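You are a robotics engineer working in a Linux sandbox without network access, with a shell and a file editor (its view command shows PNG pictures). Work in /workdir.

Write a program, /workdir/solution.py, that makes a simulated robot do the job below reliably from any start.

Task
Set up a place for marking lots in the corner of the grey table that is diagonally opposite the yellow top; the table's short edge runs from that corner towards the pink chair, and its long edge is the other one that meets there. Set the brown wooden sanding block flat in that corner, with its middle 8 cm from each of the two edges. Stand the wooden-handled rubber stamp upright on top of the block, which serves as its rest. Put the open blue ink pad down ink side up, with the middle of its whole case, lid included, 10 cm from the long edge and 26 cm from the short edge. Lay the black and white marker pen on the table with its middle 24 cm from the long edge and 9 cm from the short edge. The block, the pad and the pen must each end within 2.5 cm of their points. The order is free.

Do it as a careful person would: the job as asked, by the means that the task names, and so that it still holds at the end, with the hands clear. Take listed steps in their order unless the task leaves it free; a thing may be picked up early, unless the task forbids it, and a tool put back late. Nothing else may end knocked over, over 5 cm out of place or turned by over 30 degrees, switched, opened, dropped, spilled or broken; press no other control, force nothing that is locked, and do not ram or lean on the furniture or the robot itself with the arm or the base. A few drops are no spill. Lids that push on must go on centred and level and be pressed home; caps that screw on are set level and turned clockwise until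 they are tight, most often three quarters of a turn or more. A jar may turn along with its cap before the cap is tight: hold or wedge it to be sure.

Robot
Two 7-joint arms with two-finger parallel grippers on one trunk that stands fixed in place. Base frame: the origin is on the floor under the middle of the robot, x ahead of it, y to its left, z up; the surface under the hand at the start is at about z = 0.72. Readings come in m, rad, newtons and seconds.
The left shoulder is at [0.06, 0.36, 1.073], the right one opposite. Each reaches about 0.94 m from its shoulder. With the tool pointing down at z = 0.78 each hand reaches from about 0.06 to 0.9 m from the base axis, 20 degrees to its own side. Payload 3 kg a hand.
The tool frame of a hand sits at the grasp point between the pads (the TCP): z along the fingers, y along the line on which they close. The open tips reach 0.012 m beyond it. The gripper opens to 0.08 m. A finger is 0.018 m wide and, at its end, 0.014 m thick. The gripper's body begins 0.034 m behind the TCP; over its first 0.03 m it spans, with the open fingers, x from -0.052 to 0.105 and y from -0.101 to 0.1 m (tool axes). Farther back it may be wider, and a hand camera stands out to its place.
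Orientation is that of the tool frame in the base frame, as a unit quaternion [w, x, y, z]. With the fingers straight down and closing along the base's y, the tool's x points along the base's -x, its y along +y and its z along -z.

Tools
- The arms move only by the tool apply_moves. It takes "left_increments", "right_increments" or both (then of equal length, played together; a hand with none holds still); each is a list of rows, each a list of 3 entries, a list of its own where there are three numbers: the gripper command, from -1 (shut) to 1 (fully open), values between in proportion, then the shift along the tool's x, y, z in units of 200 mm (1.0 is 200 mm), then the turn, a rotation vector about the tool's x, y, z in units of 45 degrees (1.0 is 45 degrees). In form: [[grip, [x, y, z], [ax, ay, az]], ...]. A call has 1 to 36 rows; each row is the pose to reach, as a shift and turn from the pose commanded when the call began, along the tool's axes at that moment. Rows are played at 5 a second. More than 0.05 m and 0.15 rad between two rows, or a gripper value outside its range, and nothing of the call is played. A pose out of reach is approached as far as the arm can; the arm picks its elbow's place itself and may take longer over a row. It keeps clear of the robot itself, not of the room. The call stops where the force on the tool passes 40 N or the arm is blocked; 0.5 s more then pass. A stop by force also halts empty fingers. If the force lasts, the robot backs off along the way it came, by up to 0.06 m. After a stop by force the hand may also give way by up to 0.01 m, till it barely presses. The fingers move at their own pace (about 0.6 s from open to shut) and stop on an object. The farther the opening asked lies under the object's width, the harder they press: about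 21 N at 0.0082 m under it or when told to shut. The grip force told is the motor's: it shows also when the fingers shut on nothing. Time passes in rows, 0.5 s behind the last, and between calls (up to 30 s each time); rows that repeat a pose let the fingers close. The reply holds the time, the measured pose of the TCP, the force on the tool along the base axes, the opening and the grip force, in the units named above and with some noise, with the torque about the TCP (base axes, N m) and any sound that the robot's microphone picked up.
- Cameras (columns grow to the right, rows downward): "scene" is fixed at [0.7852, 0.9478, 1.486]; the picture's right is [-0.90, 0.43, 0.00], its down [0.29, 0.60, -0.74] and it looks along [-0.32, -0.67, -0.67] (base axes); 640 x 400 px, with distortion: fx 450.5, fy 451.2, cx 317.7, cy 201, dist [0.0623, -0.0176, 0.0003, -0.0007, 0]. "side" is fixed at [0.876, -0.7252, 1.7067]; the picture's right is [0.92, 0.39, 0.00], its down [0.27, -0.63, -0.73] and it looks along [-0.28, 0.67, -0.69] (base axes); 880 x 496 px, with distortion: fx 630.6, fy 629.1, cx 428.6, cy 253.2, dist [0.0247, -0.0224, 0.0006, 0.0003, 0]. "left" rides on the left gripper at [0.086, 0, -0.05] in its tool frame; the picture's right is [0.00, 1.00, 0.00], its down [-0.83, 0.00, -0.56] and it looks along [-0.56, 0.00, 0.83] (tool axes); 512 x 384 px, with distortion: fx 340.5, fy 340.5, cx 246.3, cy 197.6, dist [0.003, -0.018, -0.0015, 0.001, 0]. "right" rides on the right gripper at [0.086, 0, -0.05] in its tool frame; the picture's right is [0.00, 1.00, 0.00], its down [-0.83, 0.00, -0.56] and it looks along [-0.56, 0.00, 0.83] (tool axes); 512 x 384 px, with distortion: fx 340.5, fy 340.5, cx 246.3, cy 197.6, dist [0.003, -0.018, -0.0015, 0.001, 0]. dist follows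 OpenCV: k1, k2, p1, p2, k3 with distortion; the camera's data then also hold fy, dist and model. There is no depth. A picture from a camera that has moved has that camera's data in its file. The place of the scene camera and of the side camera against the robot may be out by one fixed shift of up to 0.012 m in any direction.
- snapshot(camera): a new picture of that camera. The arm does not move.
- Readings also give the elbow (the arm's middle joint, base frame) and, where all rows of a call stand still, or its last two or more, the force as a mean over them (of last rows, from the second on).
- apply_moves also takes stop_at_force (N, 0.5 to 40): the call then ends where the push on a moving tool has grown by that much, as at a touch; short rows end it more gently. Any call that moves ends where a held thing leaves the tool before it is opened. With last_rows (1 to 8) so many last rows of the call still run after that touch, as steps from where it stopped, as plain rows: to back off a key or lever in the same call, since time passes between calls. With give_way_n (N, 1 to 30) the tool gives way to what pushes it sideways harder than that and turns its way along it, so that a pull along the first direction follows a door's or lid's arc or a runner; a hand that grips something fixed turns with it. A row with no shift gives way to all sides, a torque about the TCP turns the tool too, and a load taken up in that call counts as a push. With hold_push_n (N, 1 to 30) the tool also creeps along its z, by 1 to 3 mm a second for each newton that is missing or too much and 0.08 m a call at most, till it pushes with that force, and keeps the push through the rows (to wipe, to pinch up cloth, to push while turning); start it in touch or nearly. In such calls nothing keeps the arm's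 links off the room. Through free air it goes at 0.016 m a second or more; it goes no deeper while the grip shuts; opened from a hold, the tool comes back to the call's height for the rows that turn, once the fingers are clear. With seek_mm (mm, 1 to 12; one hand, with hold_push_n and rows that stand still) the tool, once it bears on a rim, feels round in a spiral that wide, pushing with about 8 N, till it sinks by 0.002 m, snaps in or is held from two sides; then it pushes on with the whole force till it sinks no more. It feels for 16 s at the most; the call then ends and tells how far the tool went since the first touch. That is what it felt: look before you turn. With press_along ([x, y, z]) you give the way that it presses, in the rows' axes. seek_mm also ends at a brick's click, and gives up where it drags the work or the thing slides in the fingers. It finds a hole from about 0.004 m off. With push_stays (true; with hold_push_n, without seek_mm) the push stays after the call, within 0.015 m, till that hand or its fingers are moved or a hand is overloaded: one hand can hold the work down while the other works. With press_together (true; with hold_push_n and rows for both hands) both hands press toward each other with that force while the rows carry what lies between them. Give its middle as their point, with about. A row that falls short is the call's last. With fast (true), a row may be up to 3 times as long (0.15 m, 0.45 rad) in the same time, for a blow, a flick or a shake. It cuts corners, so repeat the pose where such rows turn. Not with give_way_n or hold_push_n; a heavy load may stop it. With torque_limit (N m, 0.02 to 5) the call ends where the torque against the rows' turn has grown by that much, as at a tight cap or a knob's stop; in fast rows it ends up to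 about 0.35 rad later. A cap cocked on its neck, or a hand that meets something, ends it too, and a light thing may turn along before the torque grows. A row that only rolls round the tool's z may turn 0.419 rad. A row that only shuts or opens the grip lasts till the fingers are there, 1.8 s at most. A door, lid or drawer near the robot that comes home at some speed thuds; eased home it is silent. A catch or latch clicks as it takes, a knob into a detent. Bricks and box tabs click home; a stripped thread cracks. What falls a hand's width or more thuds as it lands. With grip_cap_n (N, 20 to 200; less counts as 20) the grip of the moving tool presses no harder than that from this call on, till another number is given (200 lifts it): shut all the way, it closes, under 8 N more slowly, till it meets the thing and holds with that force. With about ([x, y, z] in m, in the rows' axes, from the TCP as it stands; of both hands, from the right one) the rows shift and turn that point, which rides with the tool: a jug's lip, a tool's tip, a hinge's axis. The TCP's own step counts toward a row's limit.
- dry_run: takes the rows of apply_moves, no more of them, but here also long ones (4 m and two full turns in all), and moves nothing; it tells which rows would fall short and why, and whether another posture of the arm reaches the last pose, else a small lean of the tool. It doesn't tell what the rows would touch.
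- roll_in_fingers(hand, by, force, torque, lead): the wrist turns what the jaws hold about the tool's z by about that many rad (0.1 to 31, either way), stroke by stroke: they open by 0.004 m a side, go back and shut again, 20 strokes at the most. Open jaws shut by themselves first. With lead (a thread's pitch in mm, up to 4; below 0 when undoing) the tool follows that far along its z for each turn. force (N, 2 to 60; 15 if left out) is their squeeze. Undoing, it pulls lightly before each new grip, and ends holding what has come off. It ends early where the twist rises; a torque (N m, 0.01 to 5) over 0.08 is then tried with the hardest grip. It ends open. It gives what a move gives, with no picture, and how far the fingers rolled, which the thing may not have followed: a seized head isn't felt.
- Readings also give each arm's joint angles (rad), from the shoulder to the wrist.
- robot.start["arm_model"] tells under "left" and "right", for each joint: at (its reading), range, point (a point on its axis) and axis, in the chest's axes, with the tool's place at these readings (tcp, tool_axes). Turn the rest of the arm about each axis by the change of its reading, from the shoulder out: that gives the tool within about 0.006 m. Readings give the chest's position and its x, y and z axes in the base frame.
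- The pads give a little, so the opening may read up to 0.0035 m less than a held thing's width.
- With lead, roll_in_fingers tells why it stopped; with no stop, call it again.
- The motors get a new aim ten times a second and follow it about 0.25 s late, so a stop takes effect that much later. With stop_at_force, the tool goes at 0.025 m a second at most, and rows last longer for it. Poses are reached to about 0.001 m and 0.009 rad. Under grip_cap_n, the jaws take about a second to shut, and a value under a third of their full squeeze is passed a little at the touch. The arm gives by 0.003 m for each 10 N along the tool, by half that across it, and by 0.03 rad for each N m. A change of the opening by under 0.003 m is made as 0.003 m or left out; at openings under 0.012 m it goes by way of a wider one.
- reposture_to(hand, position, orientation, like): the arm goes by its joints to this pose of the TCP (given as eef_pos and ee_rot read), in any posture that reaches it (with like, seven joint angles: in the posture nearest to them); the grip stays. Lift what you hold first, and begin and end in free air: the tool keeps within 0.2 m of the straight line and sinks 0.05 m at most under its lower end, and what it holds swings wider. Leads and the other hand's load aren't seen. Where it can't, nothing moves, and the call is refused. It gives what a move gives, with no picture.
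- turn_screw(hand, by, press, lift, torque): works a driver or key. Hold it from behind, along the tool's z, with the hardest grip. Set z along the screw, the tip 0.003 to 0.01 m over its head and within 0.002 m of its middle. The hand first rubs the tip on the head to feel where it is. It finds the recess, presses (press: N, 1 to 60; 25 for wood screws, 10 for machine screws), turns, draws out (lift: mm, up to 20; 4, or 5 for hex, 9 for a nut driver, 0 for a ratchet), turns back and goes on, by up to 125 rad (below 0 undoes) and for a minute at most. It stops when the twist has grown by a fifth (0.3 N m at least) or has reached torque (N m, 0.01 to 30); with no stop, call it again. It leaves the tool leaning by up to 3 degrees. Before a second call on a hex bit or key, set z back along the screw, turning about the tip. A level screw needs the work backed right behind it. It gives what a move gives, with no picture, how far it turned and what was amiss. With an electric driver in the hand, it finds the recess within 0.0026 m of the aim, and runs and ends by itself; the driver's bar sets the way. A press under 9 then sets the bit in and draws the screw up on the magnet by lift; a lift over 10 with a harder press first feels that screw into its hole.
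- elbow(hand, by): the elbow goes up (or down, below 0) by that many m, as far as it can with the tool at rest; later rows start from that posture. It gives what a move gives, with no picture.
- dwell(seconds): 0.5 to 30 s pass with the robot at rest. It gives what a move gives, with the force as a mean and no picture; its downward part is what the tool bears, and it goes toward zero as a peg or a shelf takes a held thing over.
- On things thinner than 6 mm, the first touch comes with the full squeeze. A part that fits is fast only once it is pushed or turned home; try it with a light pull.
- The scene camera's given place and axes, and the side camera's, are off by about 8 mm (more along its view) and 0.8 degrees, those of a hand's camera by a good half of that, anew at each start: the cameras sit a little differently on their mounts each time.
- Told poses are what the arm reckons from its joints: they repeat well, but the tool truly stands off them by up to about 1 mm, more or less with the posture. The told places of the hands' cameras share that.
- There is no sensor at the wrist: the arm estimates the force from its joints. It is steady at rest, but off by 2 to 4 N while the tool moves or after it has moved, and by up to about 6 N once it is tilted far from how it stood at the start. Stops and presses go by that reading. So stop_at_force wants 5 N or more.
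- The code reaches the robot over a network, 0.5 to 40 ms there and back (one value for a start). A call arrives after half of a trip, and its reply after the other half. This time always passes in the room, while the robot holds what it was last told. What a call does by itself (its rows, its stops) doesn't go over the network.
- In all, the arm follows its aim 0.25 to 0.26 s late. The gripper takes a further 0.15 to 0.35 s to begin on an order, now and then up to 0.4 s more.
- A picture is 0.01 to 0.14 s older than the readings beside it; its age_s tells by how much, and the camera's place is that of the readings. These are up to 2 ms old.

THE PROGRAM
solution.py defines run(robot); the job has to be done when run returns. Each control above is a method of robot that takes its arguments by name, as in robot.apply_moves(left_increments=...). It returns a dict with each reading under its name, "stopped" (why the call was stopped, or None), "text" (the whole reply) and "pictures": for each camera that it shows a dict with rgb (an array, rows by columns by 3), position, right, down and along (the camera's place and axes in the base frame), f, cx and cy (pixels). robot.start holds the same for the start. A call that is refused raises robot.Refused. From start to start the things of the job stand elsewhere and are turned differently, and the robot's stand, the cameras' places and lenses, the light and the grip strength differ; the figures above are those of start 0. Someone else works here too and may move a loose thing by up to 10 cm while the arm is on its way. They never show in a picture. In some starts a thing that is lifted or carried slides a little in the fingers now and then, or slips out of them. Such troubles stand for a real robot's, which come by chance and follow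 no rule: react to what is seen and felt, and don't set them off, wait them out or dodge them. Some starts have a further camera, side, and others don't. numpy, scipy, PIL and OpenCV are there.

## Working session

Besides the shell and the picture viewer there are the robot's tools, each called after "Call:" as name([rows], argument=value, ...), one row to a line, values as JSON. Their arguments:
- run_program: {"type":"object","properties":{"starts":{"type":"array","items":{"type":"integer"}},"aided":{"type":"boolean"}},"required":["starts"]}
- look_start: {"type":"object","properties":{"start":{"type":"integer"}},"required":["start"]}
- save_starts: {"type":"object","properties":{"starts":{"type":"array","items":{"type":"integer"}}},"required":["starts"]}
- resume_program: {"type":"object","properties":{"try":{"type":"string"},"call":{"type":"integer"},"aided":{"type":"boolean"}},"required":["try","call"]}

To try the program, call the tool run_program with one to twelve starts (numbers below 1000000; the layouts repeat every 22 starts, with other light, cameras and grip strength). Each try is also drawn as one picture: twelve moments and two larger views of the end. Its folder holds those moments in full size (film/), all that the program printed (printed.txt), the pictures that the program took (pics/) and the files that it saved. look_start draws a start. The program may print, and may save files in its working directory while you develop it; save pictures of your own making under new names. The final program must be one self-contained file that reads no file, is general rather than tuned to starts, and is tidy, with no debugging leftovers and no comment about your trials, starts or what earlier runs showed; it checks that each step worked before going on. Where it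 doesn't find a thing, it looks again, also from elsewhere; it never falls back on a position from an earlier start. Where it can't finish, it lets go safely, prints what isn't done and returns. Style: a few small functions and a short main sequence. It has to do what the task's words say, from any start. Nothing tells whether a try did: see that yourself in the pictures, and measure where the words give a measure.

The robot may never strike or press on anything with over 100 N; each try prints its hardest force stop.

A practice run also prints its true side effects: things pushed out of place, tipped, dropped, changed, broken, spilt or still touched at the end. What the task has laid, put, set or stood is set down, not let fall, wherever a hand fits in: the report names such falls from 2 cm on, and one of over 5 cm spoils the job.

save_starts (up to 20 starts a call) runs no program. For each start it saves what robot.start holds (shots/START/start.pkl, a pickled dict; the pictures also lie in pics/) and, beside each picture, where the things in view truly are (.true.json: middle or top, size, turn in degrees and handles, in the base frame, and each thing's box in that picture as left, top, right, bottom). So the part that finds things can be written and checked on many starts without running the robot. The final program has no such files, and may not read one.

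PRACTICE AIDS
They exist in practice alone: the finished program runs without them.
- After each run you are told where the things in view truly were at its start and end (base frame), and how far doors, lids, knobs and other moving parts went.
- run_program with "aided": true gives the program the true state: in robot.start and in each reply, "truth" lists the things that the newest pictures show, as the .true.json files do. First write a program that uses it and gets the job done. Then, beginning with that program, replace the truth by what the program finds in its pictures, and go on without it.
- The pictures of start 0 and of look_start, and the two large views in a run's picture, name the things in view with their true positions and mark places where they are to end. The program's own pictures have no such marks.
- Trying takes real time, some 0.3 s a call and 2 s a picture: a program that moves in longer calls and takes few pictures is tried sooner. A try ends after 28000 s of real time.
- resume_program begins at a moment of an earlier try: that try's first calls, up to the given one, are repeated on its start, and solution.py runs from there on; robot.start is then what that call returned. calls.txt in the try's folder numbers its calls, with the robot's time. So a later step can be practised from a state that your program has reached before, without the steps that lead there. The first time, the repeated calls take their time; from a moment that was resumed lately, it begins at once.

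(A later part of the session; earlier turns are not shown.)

View /tmp/m_scene0.png

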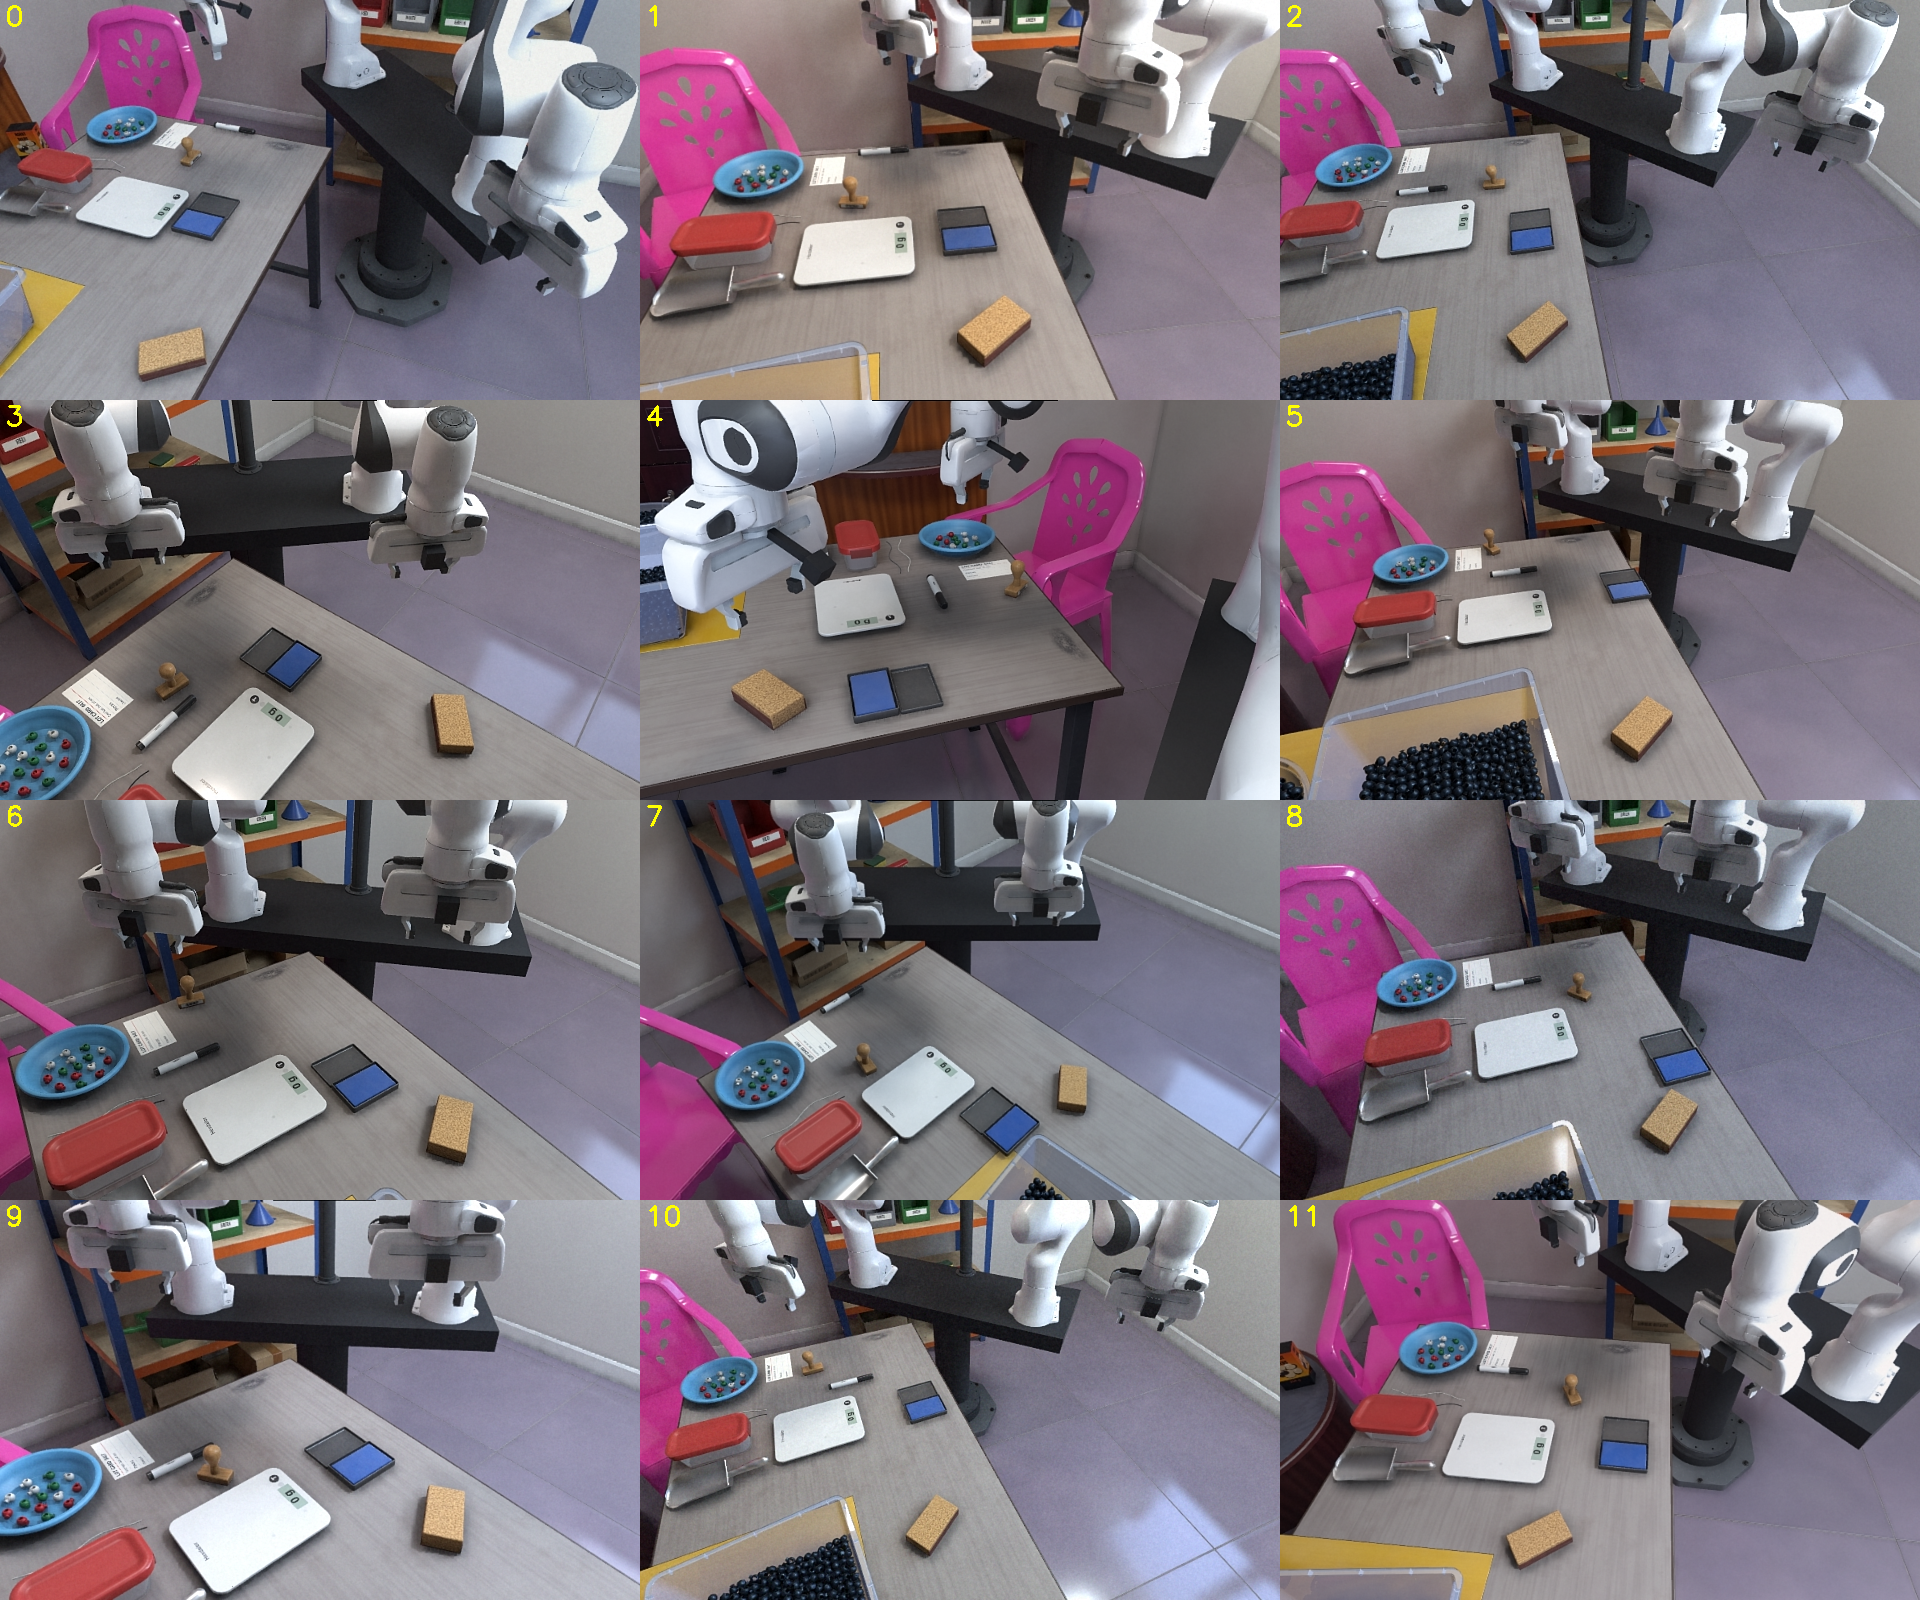

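View /tmp/m_side0.png

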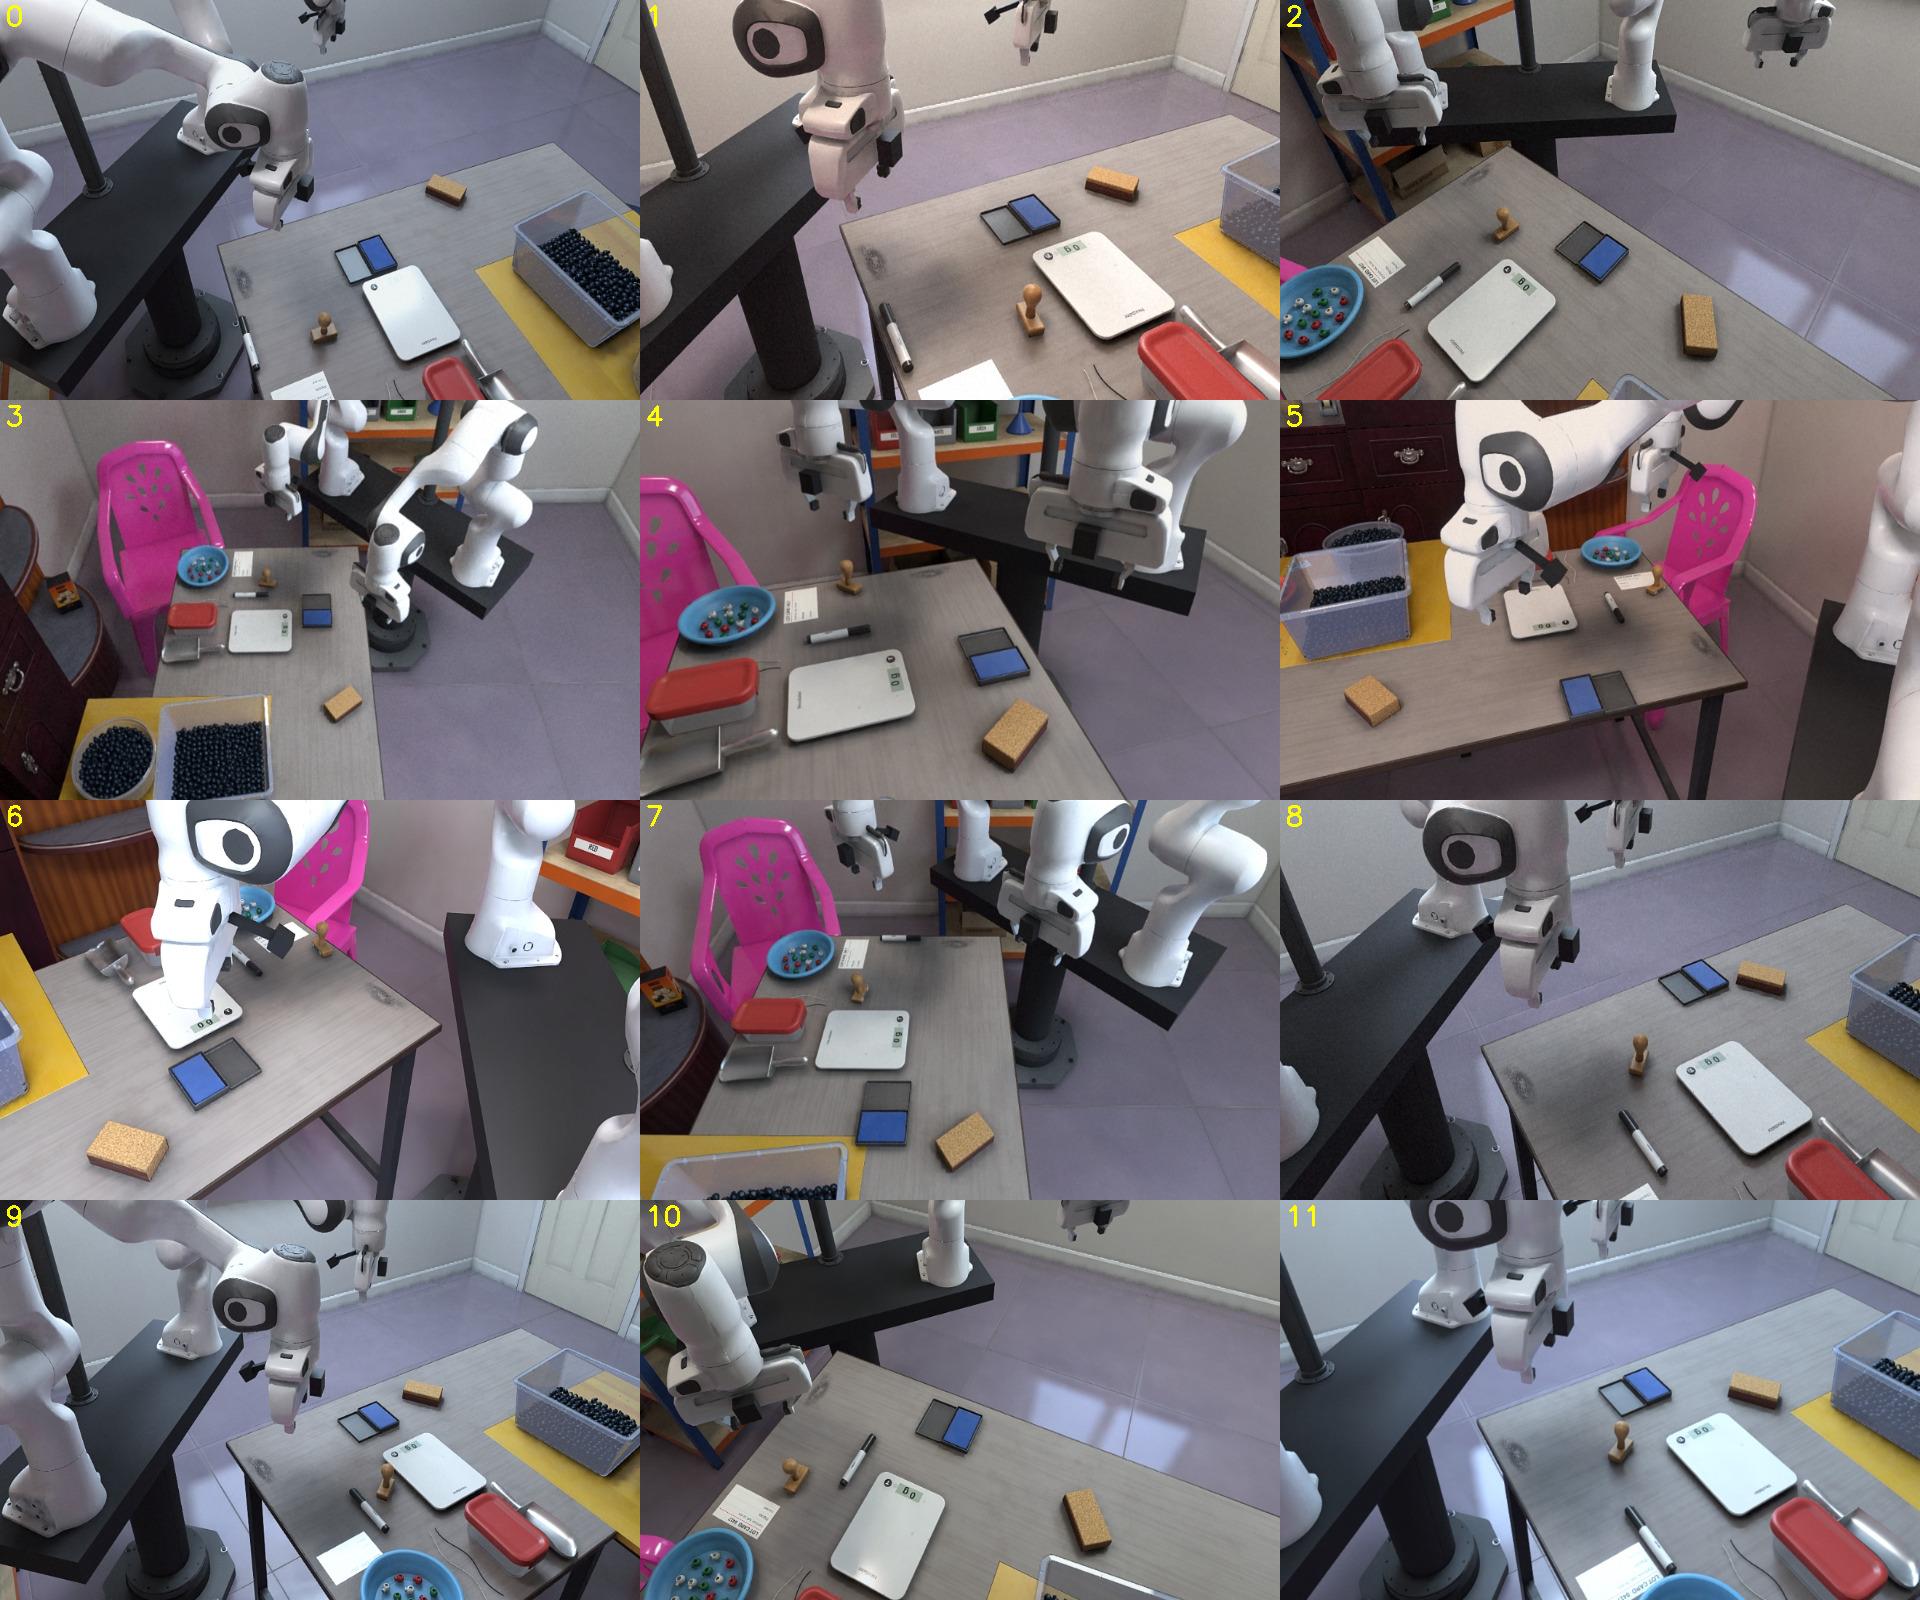

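Call:
look_start(start=19)

```text
clock: 0.0
left_eef_pos: [0.6217, 0.1793, 1.034]
left_ee_rot: [-0.001, 0.0, 1.0, 0.0]
left_wrist_force: [0.0, 0.0, 0.0]
left_torque: [0.0, 0.0, 0.0]
left_grip_width: 0.0801
left_gripper_force: 0.2
left_joint angles: [0.204, 0.162, 0.113, 1.962, -0.021, 1.021, 0.326]
left_elbow: [0.1871, 0.324, 1.372]
right_eef_pos: [0.6089, -0.3449, 0.9361]
right_ee_rot: [0.0, 0.0, 1.0, 0.0]
right_wrist_force: [0.0, 0.0, 0.0]
right_torque: [0.0, 0.0, 0.0]
right_grip_width: 0.0801
right_gripper_force: 0.1
right_joint angles: [0.052, 0.185, -0.024, 2.208, 0.007, 0.747, 0.023]
right_elbow: [0.1989, -0.3551, 1.3679]
chest position: [0.0002, -0.0001, 1.0731]
chest axes: [[1.0, 0.0, 0.0], [0.0, 1.0, 0.0], [0.0, 0.0, 1.0]]
pictures: runs/003_start19/pics/000_scene.png, runs/003_start19/pics/000_right.png, runs/003_start19/pics/000_left.png, runs/003_start19/pics/000_side.png
```

View /tmp/m_right1.png

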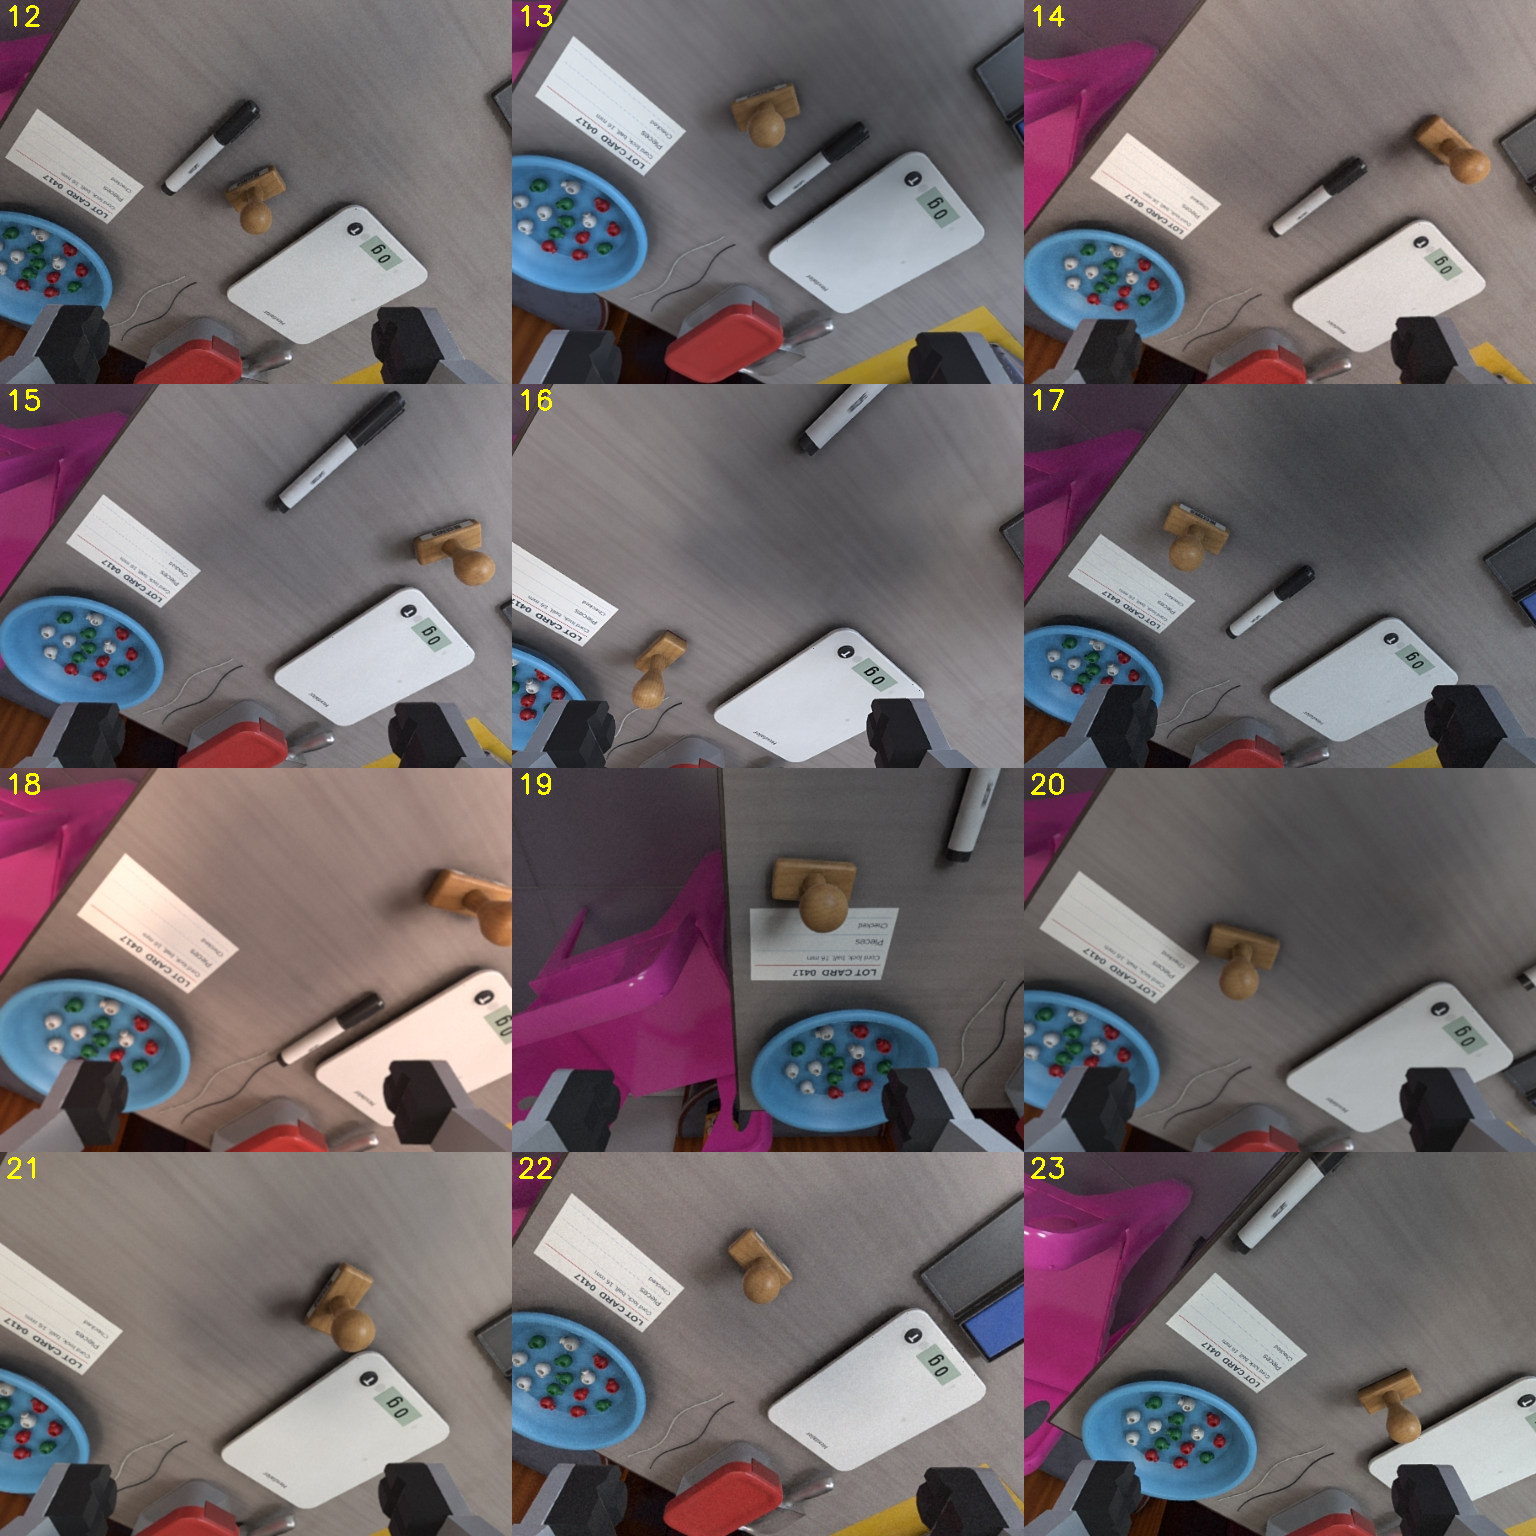

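View /workdir/runs/003_start19/pics/000_scene.png

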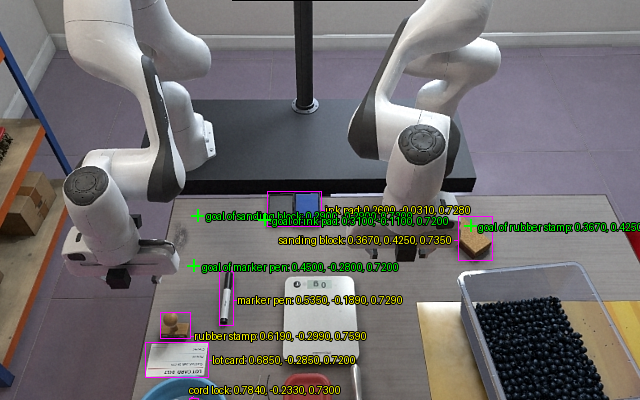

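View /workdir/runs/003_start19/pics/000_side.png

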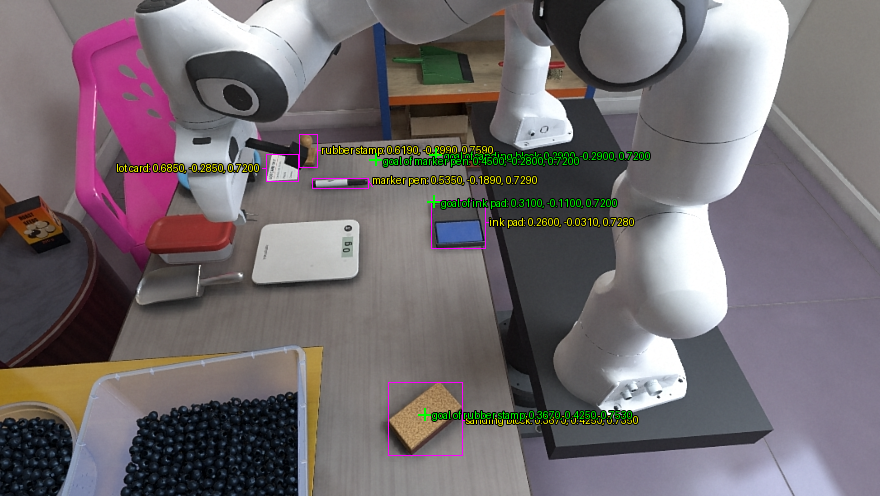

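```bash
cd /workdir; ls; cat > /tmp/tf.py <<'E'
import pickle, json, glob, numpy as np
# things in the corner frame: u from the long edge, v from the short edge
for s in range(22):
    th={}
    for s2 in (s,s+22):
        for f in sorted(glob.glob(f'shots/{s2}/pics/*.true.json')):
            for t in json.load(open(f))['things']: th[t['name']]=t
    T=th['work table']; a=np.radians(T['yaw']); ex=np.array([np.cos(a),np.sin(a)]); ey=np.array([-ex[1],ex[0]])
    C=np.array(T['top'][:2])+ex*0.735/2+ey*1.22/2
    U=-ex;V=-ey
    out=f"{s} C={C.round(3)} "
    for n in ['sanding block','rubber stamp','ink pad','marker pen','kitchen scale','lot card']:
        if n in th:
            p=np.array(th[n]['centre'][:2])-C
            out+=f"| {n[:6]} {p@U:.3f} {p@V:.3f} y{(th[n]['yaw']-T['yaw'])%360:.0f} "
    print(out)
E
python3 /tmp/tf.py; python3 -c "
import pickle
for s in range(40):
    st=pickle.load(open(f'/workdir/shots/{s}/start.pkl','rb'))
    print(s,{c:(p['rgb'].shape[:2],p['f']) for c,p in st['pictures'].items()})
" | head -14
```

```text
pics
runs
shots
start0
0 C=[ 0.276 -0.021] | sandin 0.073 0.721 y35 | rubber 0.360 0.184 y87 | ink pa 0.204 0.373 y0 | marker 0.314 0.008 y0 | kitche 0.384 0.405 y90 | lot ca 0.475 0.085 y90 
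1 C=[ 0.276 -0.021] | sandin 0.154 0.630 y35 | rubber 0.402 0.243 y350 | ink pa 0.163 0.367 y0 | marker 0.334 0.021 y0 | lot ca 0.475 0.085 y90 
2 C=[ 0.241 -0.056] | sandin 0.126 0.740 y35 | rubber 0.224 0.256 y177 | ink pa 0.126 0.454 y0 | marker 0.426 0.249 y0 | kitche 0.384 0.405 y90 | lot ca 0.474 0.085 y90 
3 C=[ 0.241 -0.056] | sandin 0.107 0.681 y35 | rubber 0.372 0.191 y171 | ink pa 0.182 0.317 y0 | marker 0.430 0.246 y0 | kitche 0.384 0.405 y90 | lot ca 0.474 0.085 y90 
4 C=[ 0.241 -0.056] | sandin 0.123 0.576 y35 | rubber 0.357 0.056 y133 | ink pa 0.092 0.378 y0 | marker 0.392 0.232 y0 | lot ca 0.474 0.085 y90 
5 C=[ 0.276 -0.091] | sandin 0.157 0.797 y35 | rubber 0.404 0.052 y117 | ink pa 0.050 0.338 y0 | marker 0.346 0.203 y0 | kitche 0.385 0.404 y90 | lot ca 0.476 0.085 y90 
6 C=[ 0.205 -0.091] | sandin 0.128 0.641 y35 | rubber 0.360 0.040 y349 | ink pa 0.189 0.445 y0 | marker 0.440 0.220 y0 | lot ca 0.476 0.085 y90 
7 C=[ 0.241 -0.056] | sandin 0.130 0.652 y35 | rubber 0.424 0.254 y79 | ink pa 0.309 0.588 y0 | marker 0.331 0.025 y0 | kitche 0.384 0.405 y90 | lot ca 0.474 0.085 y90 
8 C=[ 0.311 -0.056] | sandin 0.150 0.696 y35 | rubber 0.220 0.276 y132 | ink pa 0.069 0.544 y0 | marker 0.373 0.180 y0 | kitche 0.385 0.406 y90 | lot ca 0.475 0.085 y90 
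9 C=[ 0.311 -0.056] | sandin 0.133 0.599 y35 | rubber 0.370 0.264 y124 | ink pa 0.145 0.381 y0 | marker 0.399 0.191 y0 | kitche 0.385 0.406 y90 | lot ca 0.475 0.085 y90 
10 C=[ 0.241 -0.056] | sandin 0.190 0.780 y35 | rubber 0.374 0.148 y183 | ink pa 0.097 0.412 y0 | marker 0.272 0.253 y0 | lot ca 0.474 0.085 y90 
11 C=[ 0.276 -0.021] | sandin 0.256 0.605 y35 | rubber 0.250 0.231 y118 | ink pa 0.109 0.361 y0 | marker 0.444 0.166 y0 | lot ca 0.475 0.085 y90 
12 C=[ 0.241 -0.056] | sandin 0.181 0.774 y35 | rubber 0.347 0.235 y166 | ink pa 0.065 0.389 y0 | marker 0.349 0.169 y0 | kitche 0.384 0.405 y90 | lot ca 0.474 0.085 y90 
13 C=[ 0.205 -0.091] | sandin 0.223 0.763 y35 | rubber 0.359 0.186 y153 | ink pa 0.145 0.366 y0 | marker 0.370 0.271 y0 | kitche 0.386 0.405 y90 | lot ca 0.476 0.085 y90 
14 C=[ 0.276 -0.091] | sandin 0.121 0.768 y35 | rubber 0.213 0.259 y98 | ink pa 0.116 0.373 y0 | marker 0.353 0.219 y0 | lot ca 0.476 0.085 y90 
15 C=[ 0.311 -0.056] | sandin 0.081 0.655 y35 | rubber 0.225 0.306 y157 | ink pa 0.166 0.512 y0 | marker 0.254 0.155 y0 | kitche 0.385 0.406 y90 | lot ca 0.475 0.085 y90 
16 C=[ 0.241 -0.056] | sandin 0.162 0.803 y35 | rubber 0.452 0.215 y2 | ink pa 0.063 0.410 y0 | marker 0.126 0.162 y0 | kitche 0.384 0.405 y90 | lot ca 0.474 0.085 y90 
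17 C=[ 0.311 -0.056] | sandin 0.093 0.698 y35 | rubber 0.355 0.090 y104 | ink pa 0.112 0.408 y0 | marker 0.373 0.211 y0 | kitche 0.385 0.406 y90 | lot ca 0.475 0.085 y90 
18 C=[ 0.241 -0.056] | sandin 0.218 0.662 y35 | rubber 0.261 0.243 y121 | ink pa 0.049 0.451 y0 | marker 0.441 0.289 y0 | lot ca 0.474 0.085 y90 
19 C=[ 0.211 -0.37 ] | sandin 0.157 0.795 y35 | rubber 0.408 0.071 y266 | ink pa 0.050 0.339 y0 | marker 0.325 0.181 y0 | lot ca 0.475 0.085 y90 
20 C=[ 0.241 -0.056] | sandin 0.201 0.768 y35 | rubber 0.389 0.164 y298 | ink pa 0.244 0.581 y0 | marker 0.159 0.390 y0 | kitche 0.384 0.405 y90 | lot ca 0.474 0.085 y90 
21 C=[ 0.276 -0.021] | sandin 0.157 0.657 y35 | rubber 0.271 0.264 y199 | ink pa 0.145 0.460 y0 | marker 0.235 0.049 y0 | kitche 0.384 0.405 y90 | lot ca 0.475 0.085 y90 
0 {'scene': ((400, 640), 450.5), 'right': ((384, 512), 340.5), 'left': ((384, 512), 340.5), 'side': ((496, 880), 630.6)}
1 {'scene': ((400, 640), 436.1), 'right': ((384, 512), 340.5), 'left': ((384, 512), 340.5), 'side': ((496, 880), 635.7)}
2 {'scene': ((400, 640), 367.8), 'right': ((384, 512), 340.5), 'left': ((384, 512), 340.5), 'side': ((496, 880), 550.3)}
3 {'scene': ((400, 640), 495.6), 'right': ((384, 512), 340.5), 'left': ((384, 512), 340.5), 'side': ((496, 880), 671.2)}
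4 {'scene': ((400, 640), 525.0), 'right': ((384, 512), 340.5), 'left': ((384, 512), 340.5), 'side': ((496, 880), 608.3)}
5 {'scene': ((400, 640), 400.4), 'right': ((384, 512), 340.5), 'left': ((384, 512), 340.5), 'side': ((496, 880), 613.3)}
6 {'scene': ((400, 640), 470.9), 'right': ((384, 512), 340.5), 'left': ((384, 512), 340.5), 'side': ((496, 880), 671.2)}
7 {'scene': ((400, 640), 525.0), 'right': ((384, 512), 340.5), 'left': ((384, 512), 340.5), 'side': ((496, 880), 511.9)}
8 {'scene': ((400, 640), 395.0), 'right': ((384, 512), 340.5), 'left': ((384, 512), 340.5), 'side': ((496, 880), 636.7)}
9 {'scene': ((400, 640), 491.7), 'right': ((384, 512), 340.5), 'left': ((384, 512), 340.5), 'side': ((496, 880), 671.2)}
10 {'scene': ((400, 640), 347.7), 'right': ((384, 512), 340.5), 'left': ((384, 512), 340.5), 'side': ((496, 880), 550.2)}
11 {'scene': ((400, 640), 419.5), 'right': ((384, 512), 340.5), 'left': ((384, 512), 340.5), 'side': ((496, 880), 636.2)}
12 {'scene': ((400, 640), 509.6), 'right': ((384, 512), 340.5), 'left': ((384, 512), 340.5), 'side': ((496, 880), 552.9)}
13 {'scene': ((400, 640), 352.7), 'right': ((384, 512), 340.5), 'left': ((384, 512), 340.5), 'side': ((496, 880), 671.2)}
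```

```bash
mkdir -p /workdir/dev; cd /workdir; cat > solution.py <<'E'
import numpy as np, pickle, time
from scipy.spatial.transform import Rotation as Rot

def pose(r,h):
    q=r[h+'_ee_rot']; return np.array(r[h+'_eef_pos']), Rot.from_quat([q[1],q[2],q[3],q[0]])
def down(yaw,pitch=0):
    return Rot.from_euler('z',yaw)*Rot.from_euler('y',np.pi)*Rot.from_euler('y',pitch)
class B:
    def __init__(s,robot): s.robot=robot; s.r=robot.start; s.log=[]
    def go(s,h,p,R,grip=1,**kw):
        p0,R0=pose(s.r,h)
        d=R0.inv().apply(np.array(p)-p0); w=(R0.inv()*R).as_rotvec()
        n=int(max(np.linalg.norm(d)/0.04,np.linalg.norm(w)/0.13,1))+1
        rows=[[grip,list(d*k/n/0.2),list(w*k/n/(np.pi/4))] for k in range(1,n+1)]
        s.r=s.robot.apply_moves(**{h+'_increments':rows},**kw)
        print('go',h,np.round(p,3),'->',s.r[h+'_eef_pos'],s.r['stopped'],list(s.r.get('pictures',{}).keys()),s.r['clock'])
    def snap(s,c):
        r=s.robot.snapshot(camera=c); s.log.append(r); return r
def run(robot):
    b=B(robot)
    T={t['name']:t for t in robot.start['truth']}
    print(T.keys())
    def look(h,pt,yaw,pitch,dist):
        R=down(yaw,pitch); al=R.apply([-0.56,0,0.83]); cam=np.array(pt)-al*dist
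        b.go(h,cam-R.apply([0.086,0,-0.05]),R); r=b.snap(h)
    pad=T['ink pad']['centre']
    look('right',pad,np.radians(45),0,0.2)
    print(b.r['text']); print(b.r.keys()); print(b.log[-1]['text'], b.log[-1].keys())
    look('right',pad,np.radians(-45),0,0.2)
    look('right',pad,np.radians(-45),np.radians(34),0.22)
    look('right',pad,np.radians(45),np.radians(-20),0.25)
    look('right',pad,np.radians(0),0,0.35)
    look('right',T['rubber stamp']['centre'],np.radians(0),0,0.22)
    look('right',T['rubber stamp']['centre'],np.radians(-48),np.radians(-25),0.22)
    look('right',T['marker pen']['centre'],np.radians(0),0,0.3)
    look('right',T['marker pen']['centre'],np.radians(-45),0,0.2)
    look('right',[0.35,-0.02,0.72],0,np.radians(34),0.4)
    look('left',T['sanding block']['centre'],np.radians(0),0,0.35)
    look('left',T['sanding block']['centre'],np.radians(30),0,0.2)
    pickle.dump(b.log,open('log.pkl','wb'))
E
```

```text
(no output)
```

Call:
run_program(starts=[0], aided=true)

```text
start 0: the program ran to its end; ended at 28 s after 24 calls; force stops 0; side effects: none; picture: runs/004_start0/film.png
truly, at the start (base frame, m): sanding block middle [0.837, 0.437, 0.735], turned 170.0 degrees; work table top [0.967, 0.15, 0.72], turned 135.0 degrees; ink pad middle [0.684, 0.098, 0.728], turned 135.0 degrees; marker pen middle [0.503, -0.238, 0.729], turned 135.0 degrees; rubber stamp middle [0.66, -0.146, 0.759], turned -138.0 degrees; kitchen scale tare button middle [0.735, 0.015, 0.739], slid to -0.0 (shut 0.0, open 0.002); lot card middle [0.672, -0.297, 0.72], turned -135.0 degrees; kitchen scale middle [0.834, -0.007, 0.729], turned -135.0 degrees; red cord lock plunger middle [0.772, -0.333, 0.73], slid to -0.0 (shut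 0.0, open 0.003); cord lock middle [0.778, -0.33, 0.73], turned -157.0 degrees; cord lock middle [0.753, -0.357, 0.73], turned -119.0 degrees
truly, at the end (base frame, m): sanding block middle [0.837, 0.437, 0.735], turned 170.0 degrees; work table top [0.967, 0.15, 0.72], turned 135.0 degrees; ink pad middle [0.684, 0.098, 0.728], turned 135.0 degrees; marker pen middle [0.503, -0.238, 0.729], turned 135.0 degrees; rubber stamp middle [0.66, -0.146, 0.759], turned -138.0 degrees; kitchen scale tare button middle [0.735, 0.015, 0.739], slid to -0.0 (shut 0.0, open 0.002); kitchen scale middle [0.834, -0.007, 0.729], turned -135.0 degrees
truly, parts that move: kitchen scale tare button slides from 0 (shut) to 2 (open) mm: -0 at the start, -0 to -0 on the way, -0 at the end; red cord lock plunger slides from 0 (shut) to 3 (open) mm: -0 at the start, -0 to -0 on the way, -0 at the end; white cord lock plunger slides from 0 (shut) to 3 (open) mm: -0 at the start, -0 to -0 on the way, -0 at the end
dict_keys(['sanding block', 'work table', 'ink pad', 'marker pen', 'rubber stamp', 'kitchen scale tare button', 'lot card', 'kitchen scale', 'red cord lock plunger', 'cord lock'])
go right [0.666 0.08  0.844] -> [0.6659, 0.0793, 0.8447] None [] 2.2
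clock: 2.2
left_eef_pos: [0.3339, 0.6777, 0.972]
left_ee_rot: [0.0, 0.0, 1.0, 0.0]
left_wrist_force: [1.1, 0.6, 0.8]
left_torque: [-0.05, 0.12, -0.07]
left_grip_width: 0.08
left_gripper_force: 0.0
left_joint angles: [-0.883, -0.234, 0.024, 2.613, 0.007, 0.763, -0.866]
left_elbow: [0.0661, 0.364, 1.4]
right_eef_pos: [0.6659, 0.0793, 0.8447]
right_ee_rot: [0.0, -0.384, 0.923, 0.001]
right_wrist_force: [-1.0, 0.3, -0.6]
right_torque: [-0.02, -0.13, -0.17]
right_grip_width: 0.08
right_gripper_force: 0.0
right_joint angles: [0.494, 0.913, 0.188, 1.276, -0.178, 0.97, -0.075]
right_elbow: [0.3161, -0.2038, 1.2021]
right joints allow a turn about the tool's z of: [2.443, -3.84]
chest position: [-0.0001, 0.0001, 1.073]
chest axes: [[1.0, 0.0, 0.0002], [0.0, 1.0, 0.0001], [-0.0002, -0.0001, 1.0]]
dict_keys(['stopped', 'text', 'clock', 'left_eef_pos', 'left_ee_rot', 'left_wrist_force', 'left_torque', 'left_grip_width', 'left_gripper_force', 'left_joint angles', 'left_elbow', 'right_eef_pos', 'right_ee_rot', 'right_wrist_force', 'right_torque', 'right_grip_width', 'right_gripper_force', 'right_joint angles', 'right_elbow', "right joints allow a turn about the tool's z of", 'chest position', 'chest axes', 'truth', 'pictures'])
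taken dict_keys(['stopped', 'text', 'taken', 'truth', 'pictures'])
go right [0.666 0.116 0.844] -> [0.666, 0.1166, 0.8435] None [] 5.4
go right [0.715 0.067 0.859] -> [0.7081, 0.0721, 0.8565] None [] 7.0
go right [0.61  0.024 0.858] -> [0.6094, 0.0244, 0.8587] None [] 10.6
go right [0.574 0.098 0.968] -> [0.5742, 0.0978, 0.9683] None [] 12.6
go right [ 0.623 -0.146  0.892] -> [0.6238, -0.1453, 0.8906] None [] 14.5
go right [ 0.6   -0.079  0.863] -> [0.6004, -0.0788, 0.8631] None [] 16.9
go right [ 0.421 -0.238  0.928] -> [0.4204, -0.238, 0.929] None [] 19.4
go right [ 0.485 -0.22   0.845] -> [0.4849, -0.2202, 0.845] None [] 21.4
go right [ 0.393 -0.02   1.031] -> [0.3925, -0.0206, 1.0321] None [] 23.8
go left [0.727 0.437 0.975] -> [0.727, 0.4369, 0.9752] None [] 26.8
go left [0.814 0.424 0.851] -> [0.815, 0.4235, 0.8524] None [] 28.4
```

```bash
cd /workdir; ls -R runs/004_start0 | head -60; cat runs/004_start0/calls.txt | cut -c1-200 | head; cat > dev/mont.py <<'E'
import cv2,numpy as np,sys
def mont(ims,cols,scale=1):
    h=max(i.shape[0] for i in ims); w=max(i.shape[1] for i in ims)
    ims=[cv2.copyMakeBorder(i,0,h-i.shape[0],0,w-i.shape[1],cv2.BORDER_CONSTANT) for i in ims]
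    while len(ims)%cols: ims.append(np.zeros_like(ims[0]))
    m=np.vstack([np.hstack(ims[i:i+cols]) for i in range(0,len(ims),cols)])
    return cv2.resize(m,None,fx=scale,fy=scale,interpolation=cv2.INTER_AREA if scale<1 else cv2.INTER_CUBIC)
if __name__=='__main__':
    out,cols,scale=sys.argv[1],int(sys.argv[2]),float(sys.argv[3])
    ims=[]
    for f in sys.argv[4:]:
        im=cv2.imread(f); cv2.putText(im,f.split('/')[-1][:-4],(3,14),0,0.5,(0,255,255),1); ims.append(im)
    cv2.imwrite(out,mont(ims,cols,scale))
E
python3 dev/mont.py /tmp/a.png 2 1.7 $(ls runs/004_start0/pics/*.png | grep -v 000_ | head -4); python3 dev/mont.py /tmp/b.png 3 1.1 $(ls runs/004_start0/pics/*.png | grep -v 000_ | tail -8)
```

```text
runs/004_start0:
calls.txt
film
film.png
log.pkl
pics
printed.txt
solution.py

runs/004_start0/film:
00_0s.png
01_0s.png
02_5s.png
03_5s.png
04_11s.png
05_11s.png
06_17s.png
07_17s.png
08_24s.png
09_24s.png
10_28s.png
11_28s.png

runs/004_start0/pics:
000_left.json
000_left.png
000_right.json
000_right.png
000_scene.json
000_scene.png
000_side.json
000_side.png
002_right.json
002_right.png
005_right.json
005_right.png
007_right.json
007_right.png
010_right.json
010_right.png
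012_right.json
012_right.png
014_right.json
014_right.png
017_right.json
017_right.png
019_right.json
019_right.png
021_right.json
021_right.png
024_right.json
024_right.png
026_left.json
026_left.png
028_left.json
028_left.png
1 2.2 s apply_moves
2 2.2 s snapshot
3 5.4 s apply_moves
4 5.4 s snapshot
5 7.0 s apply_moves
6 7.0 s snapshot
7 10.6 s apply_moves
8 10.6 s snapshot
9 12.6 s apply_moves
10 12.6 s snapshot
```

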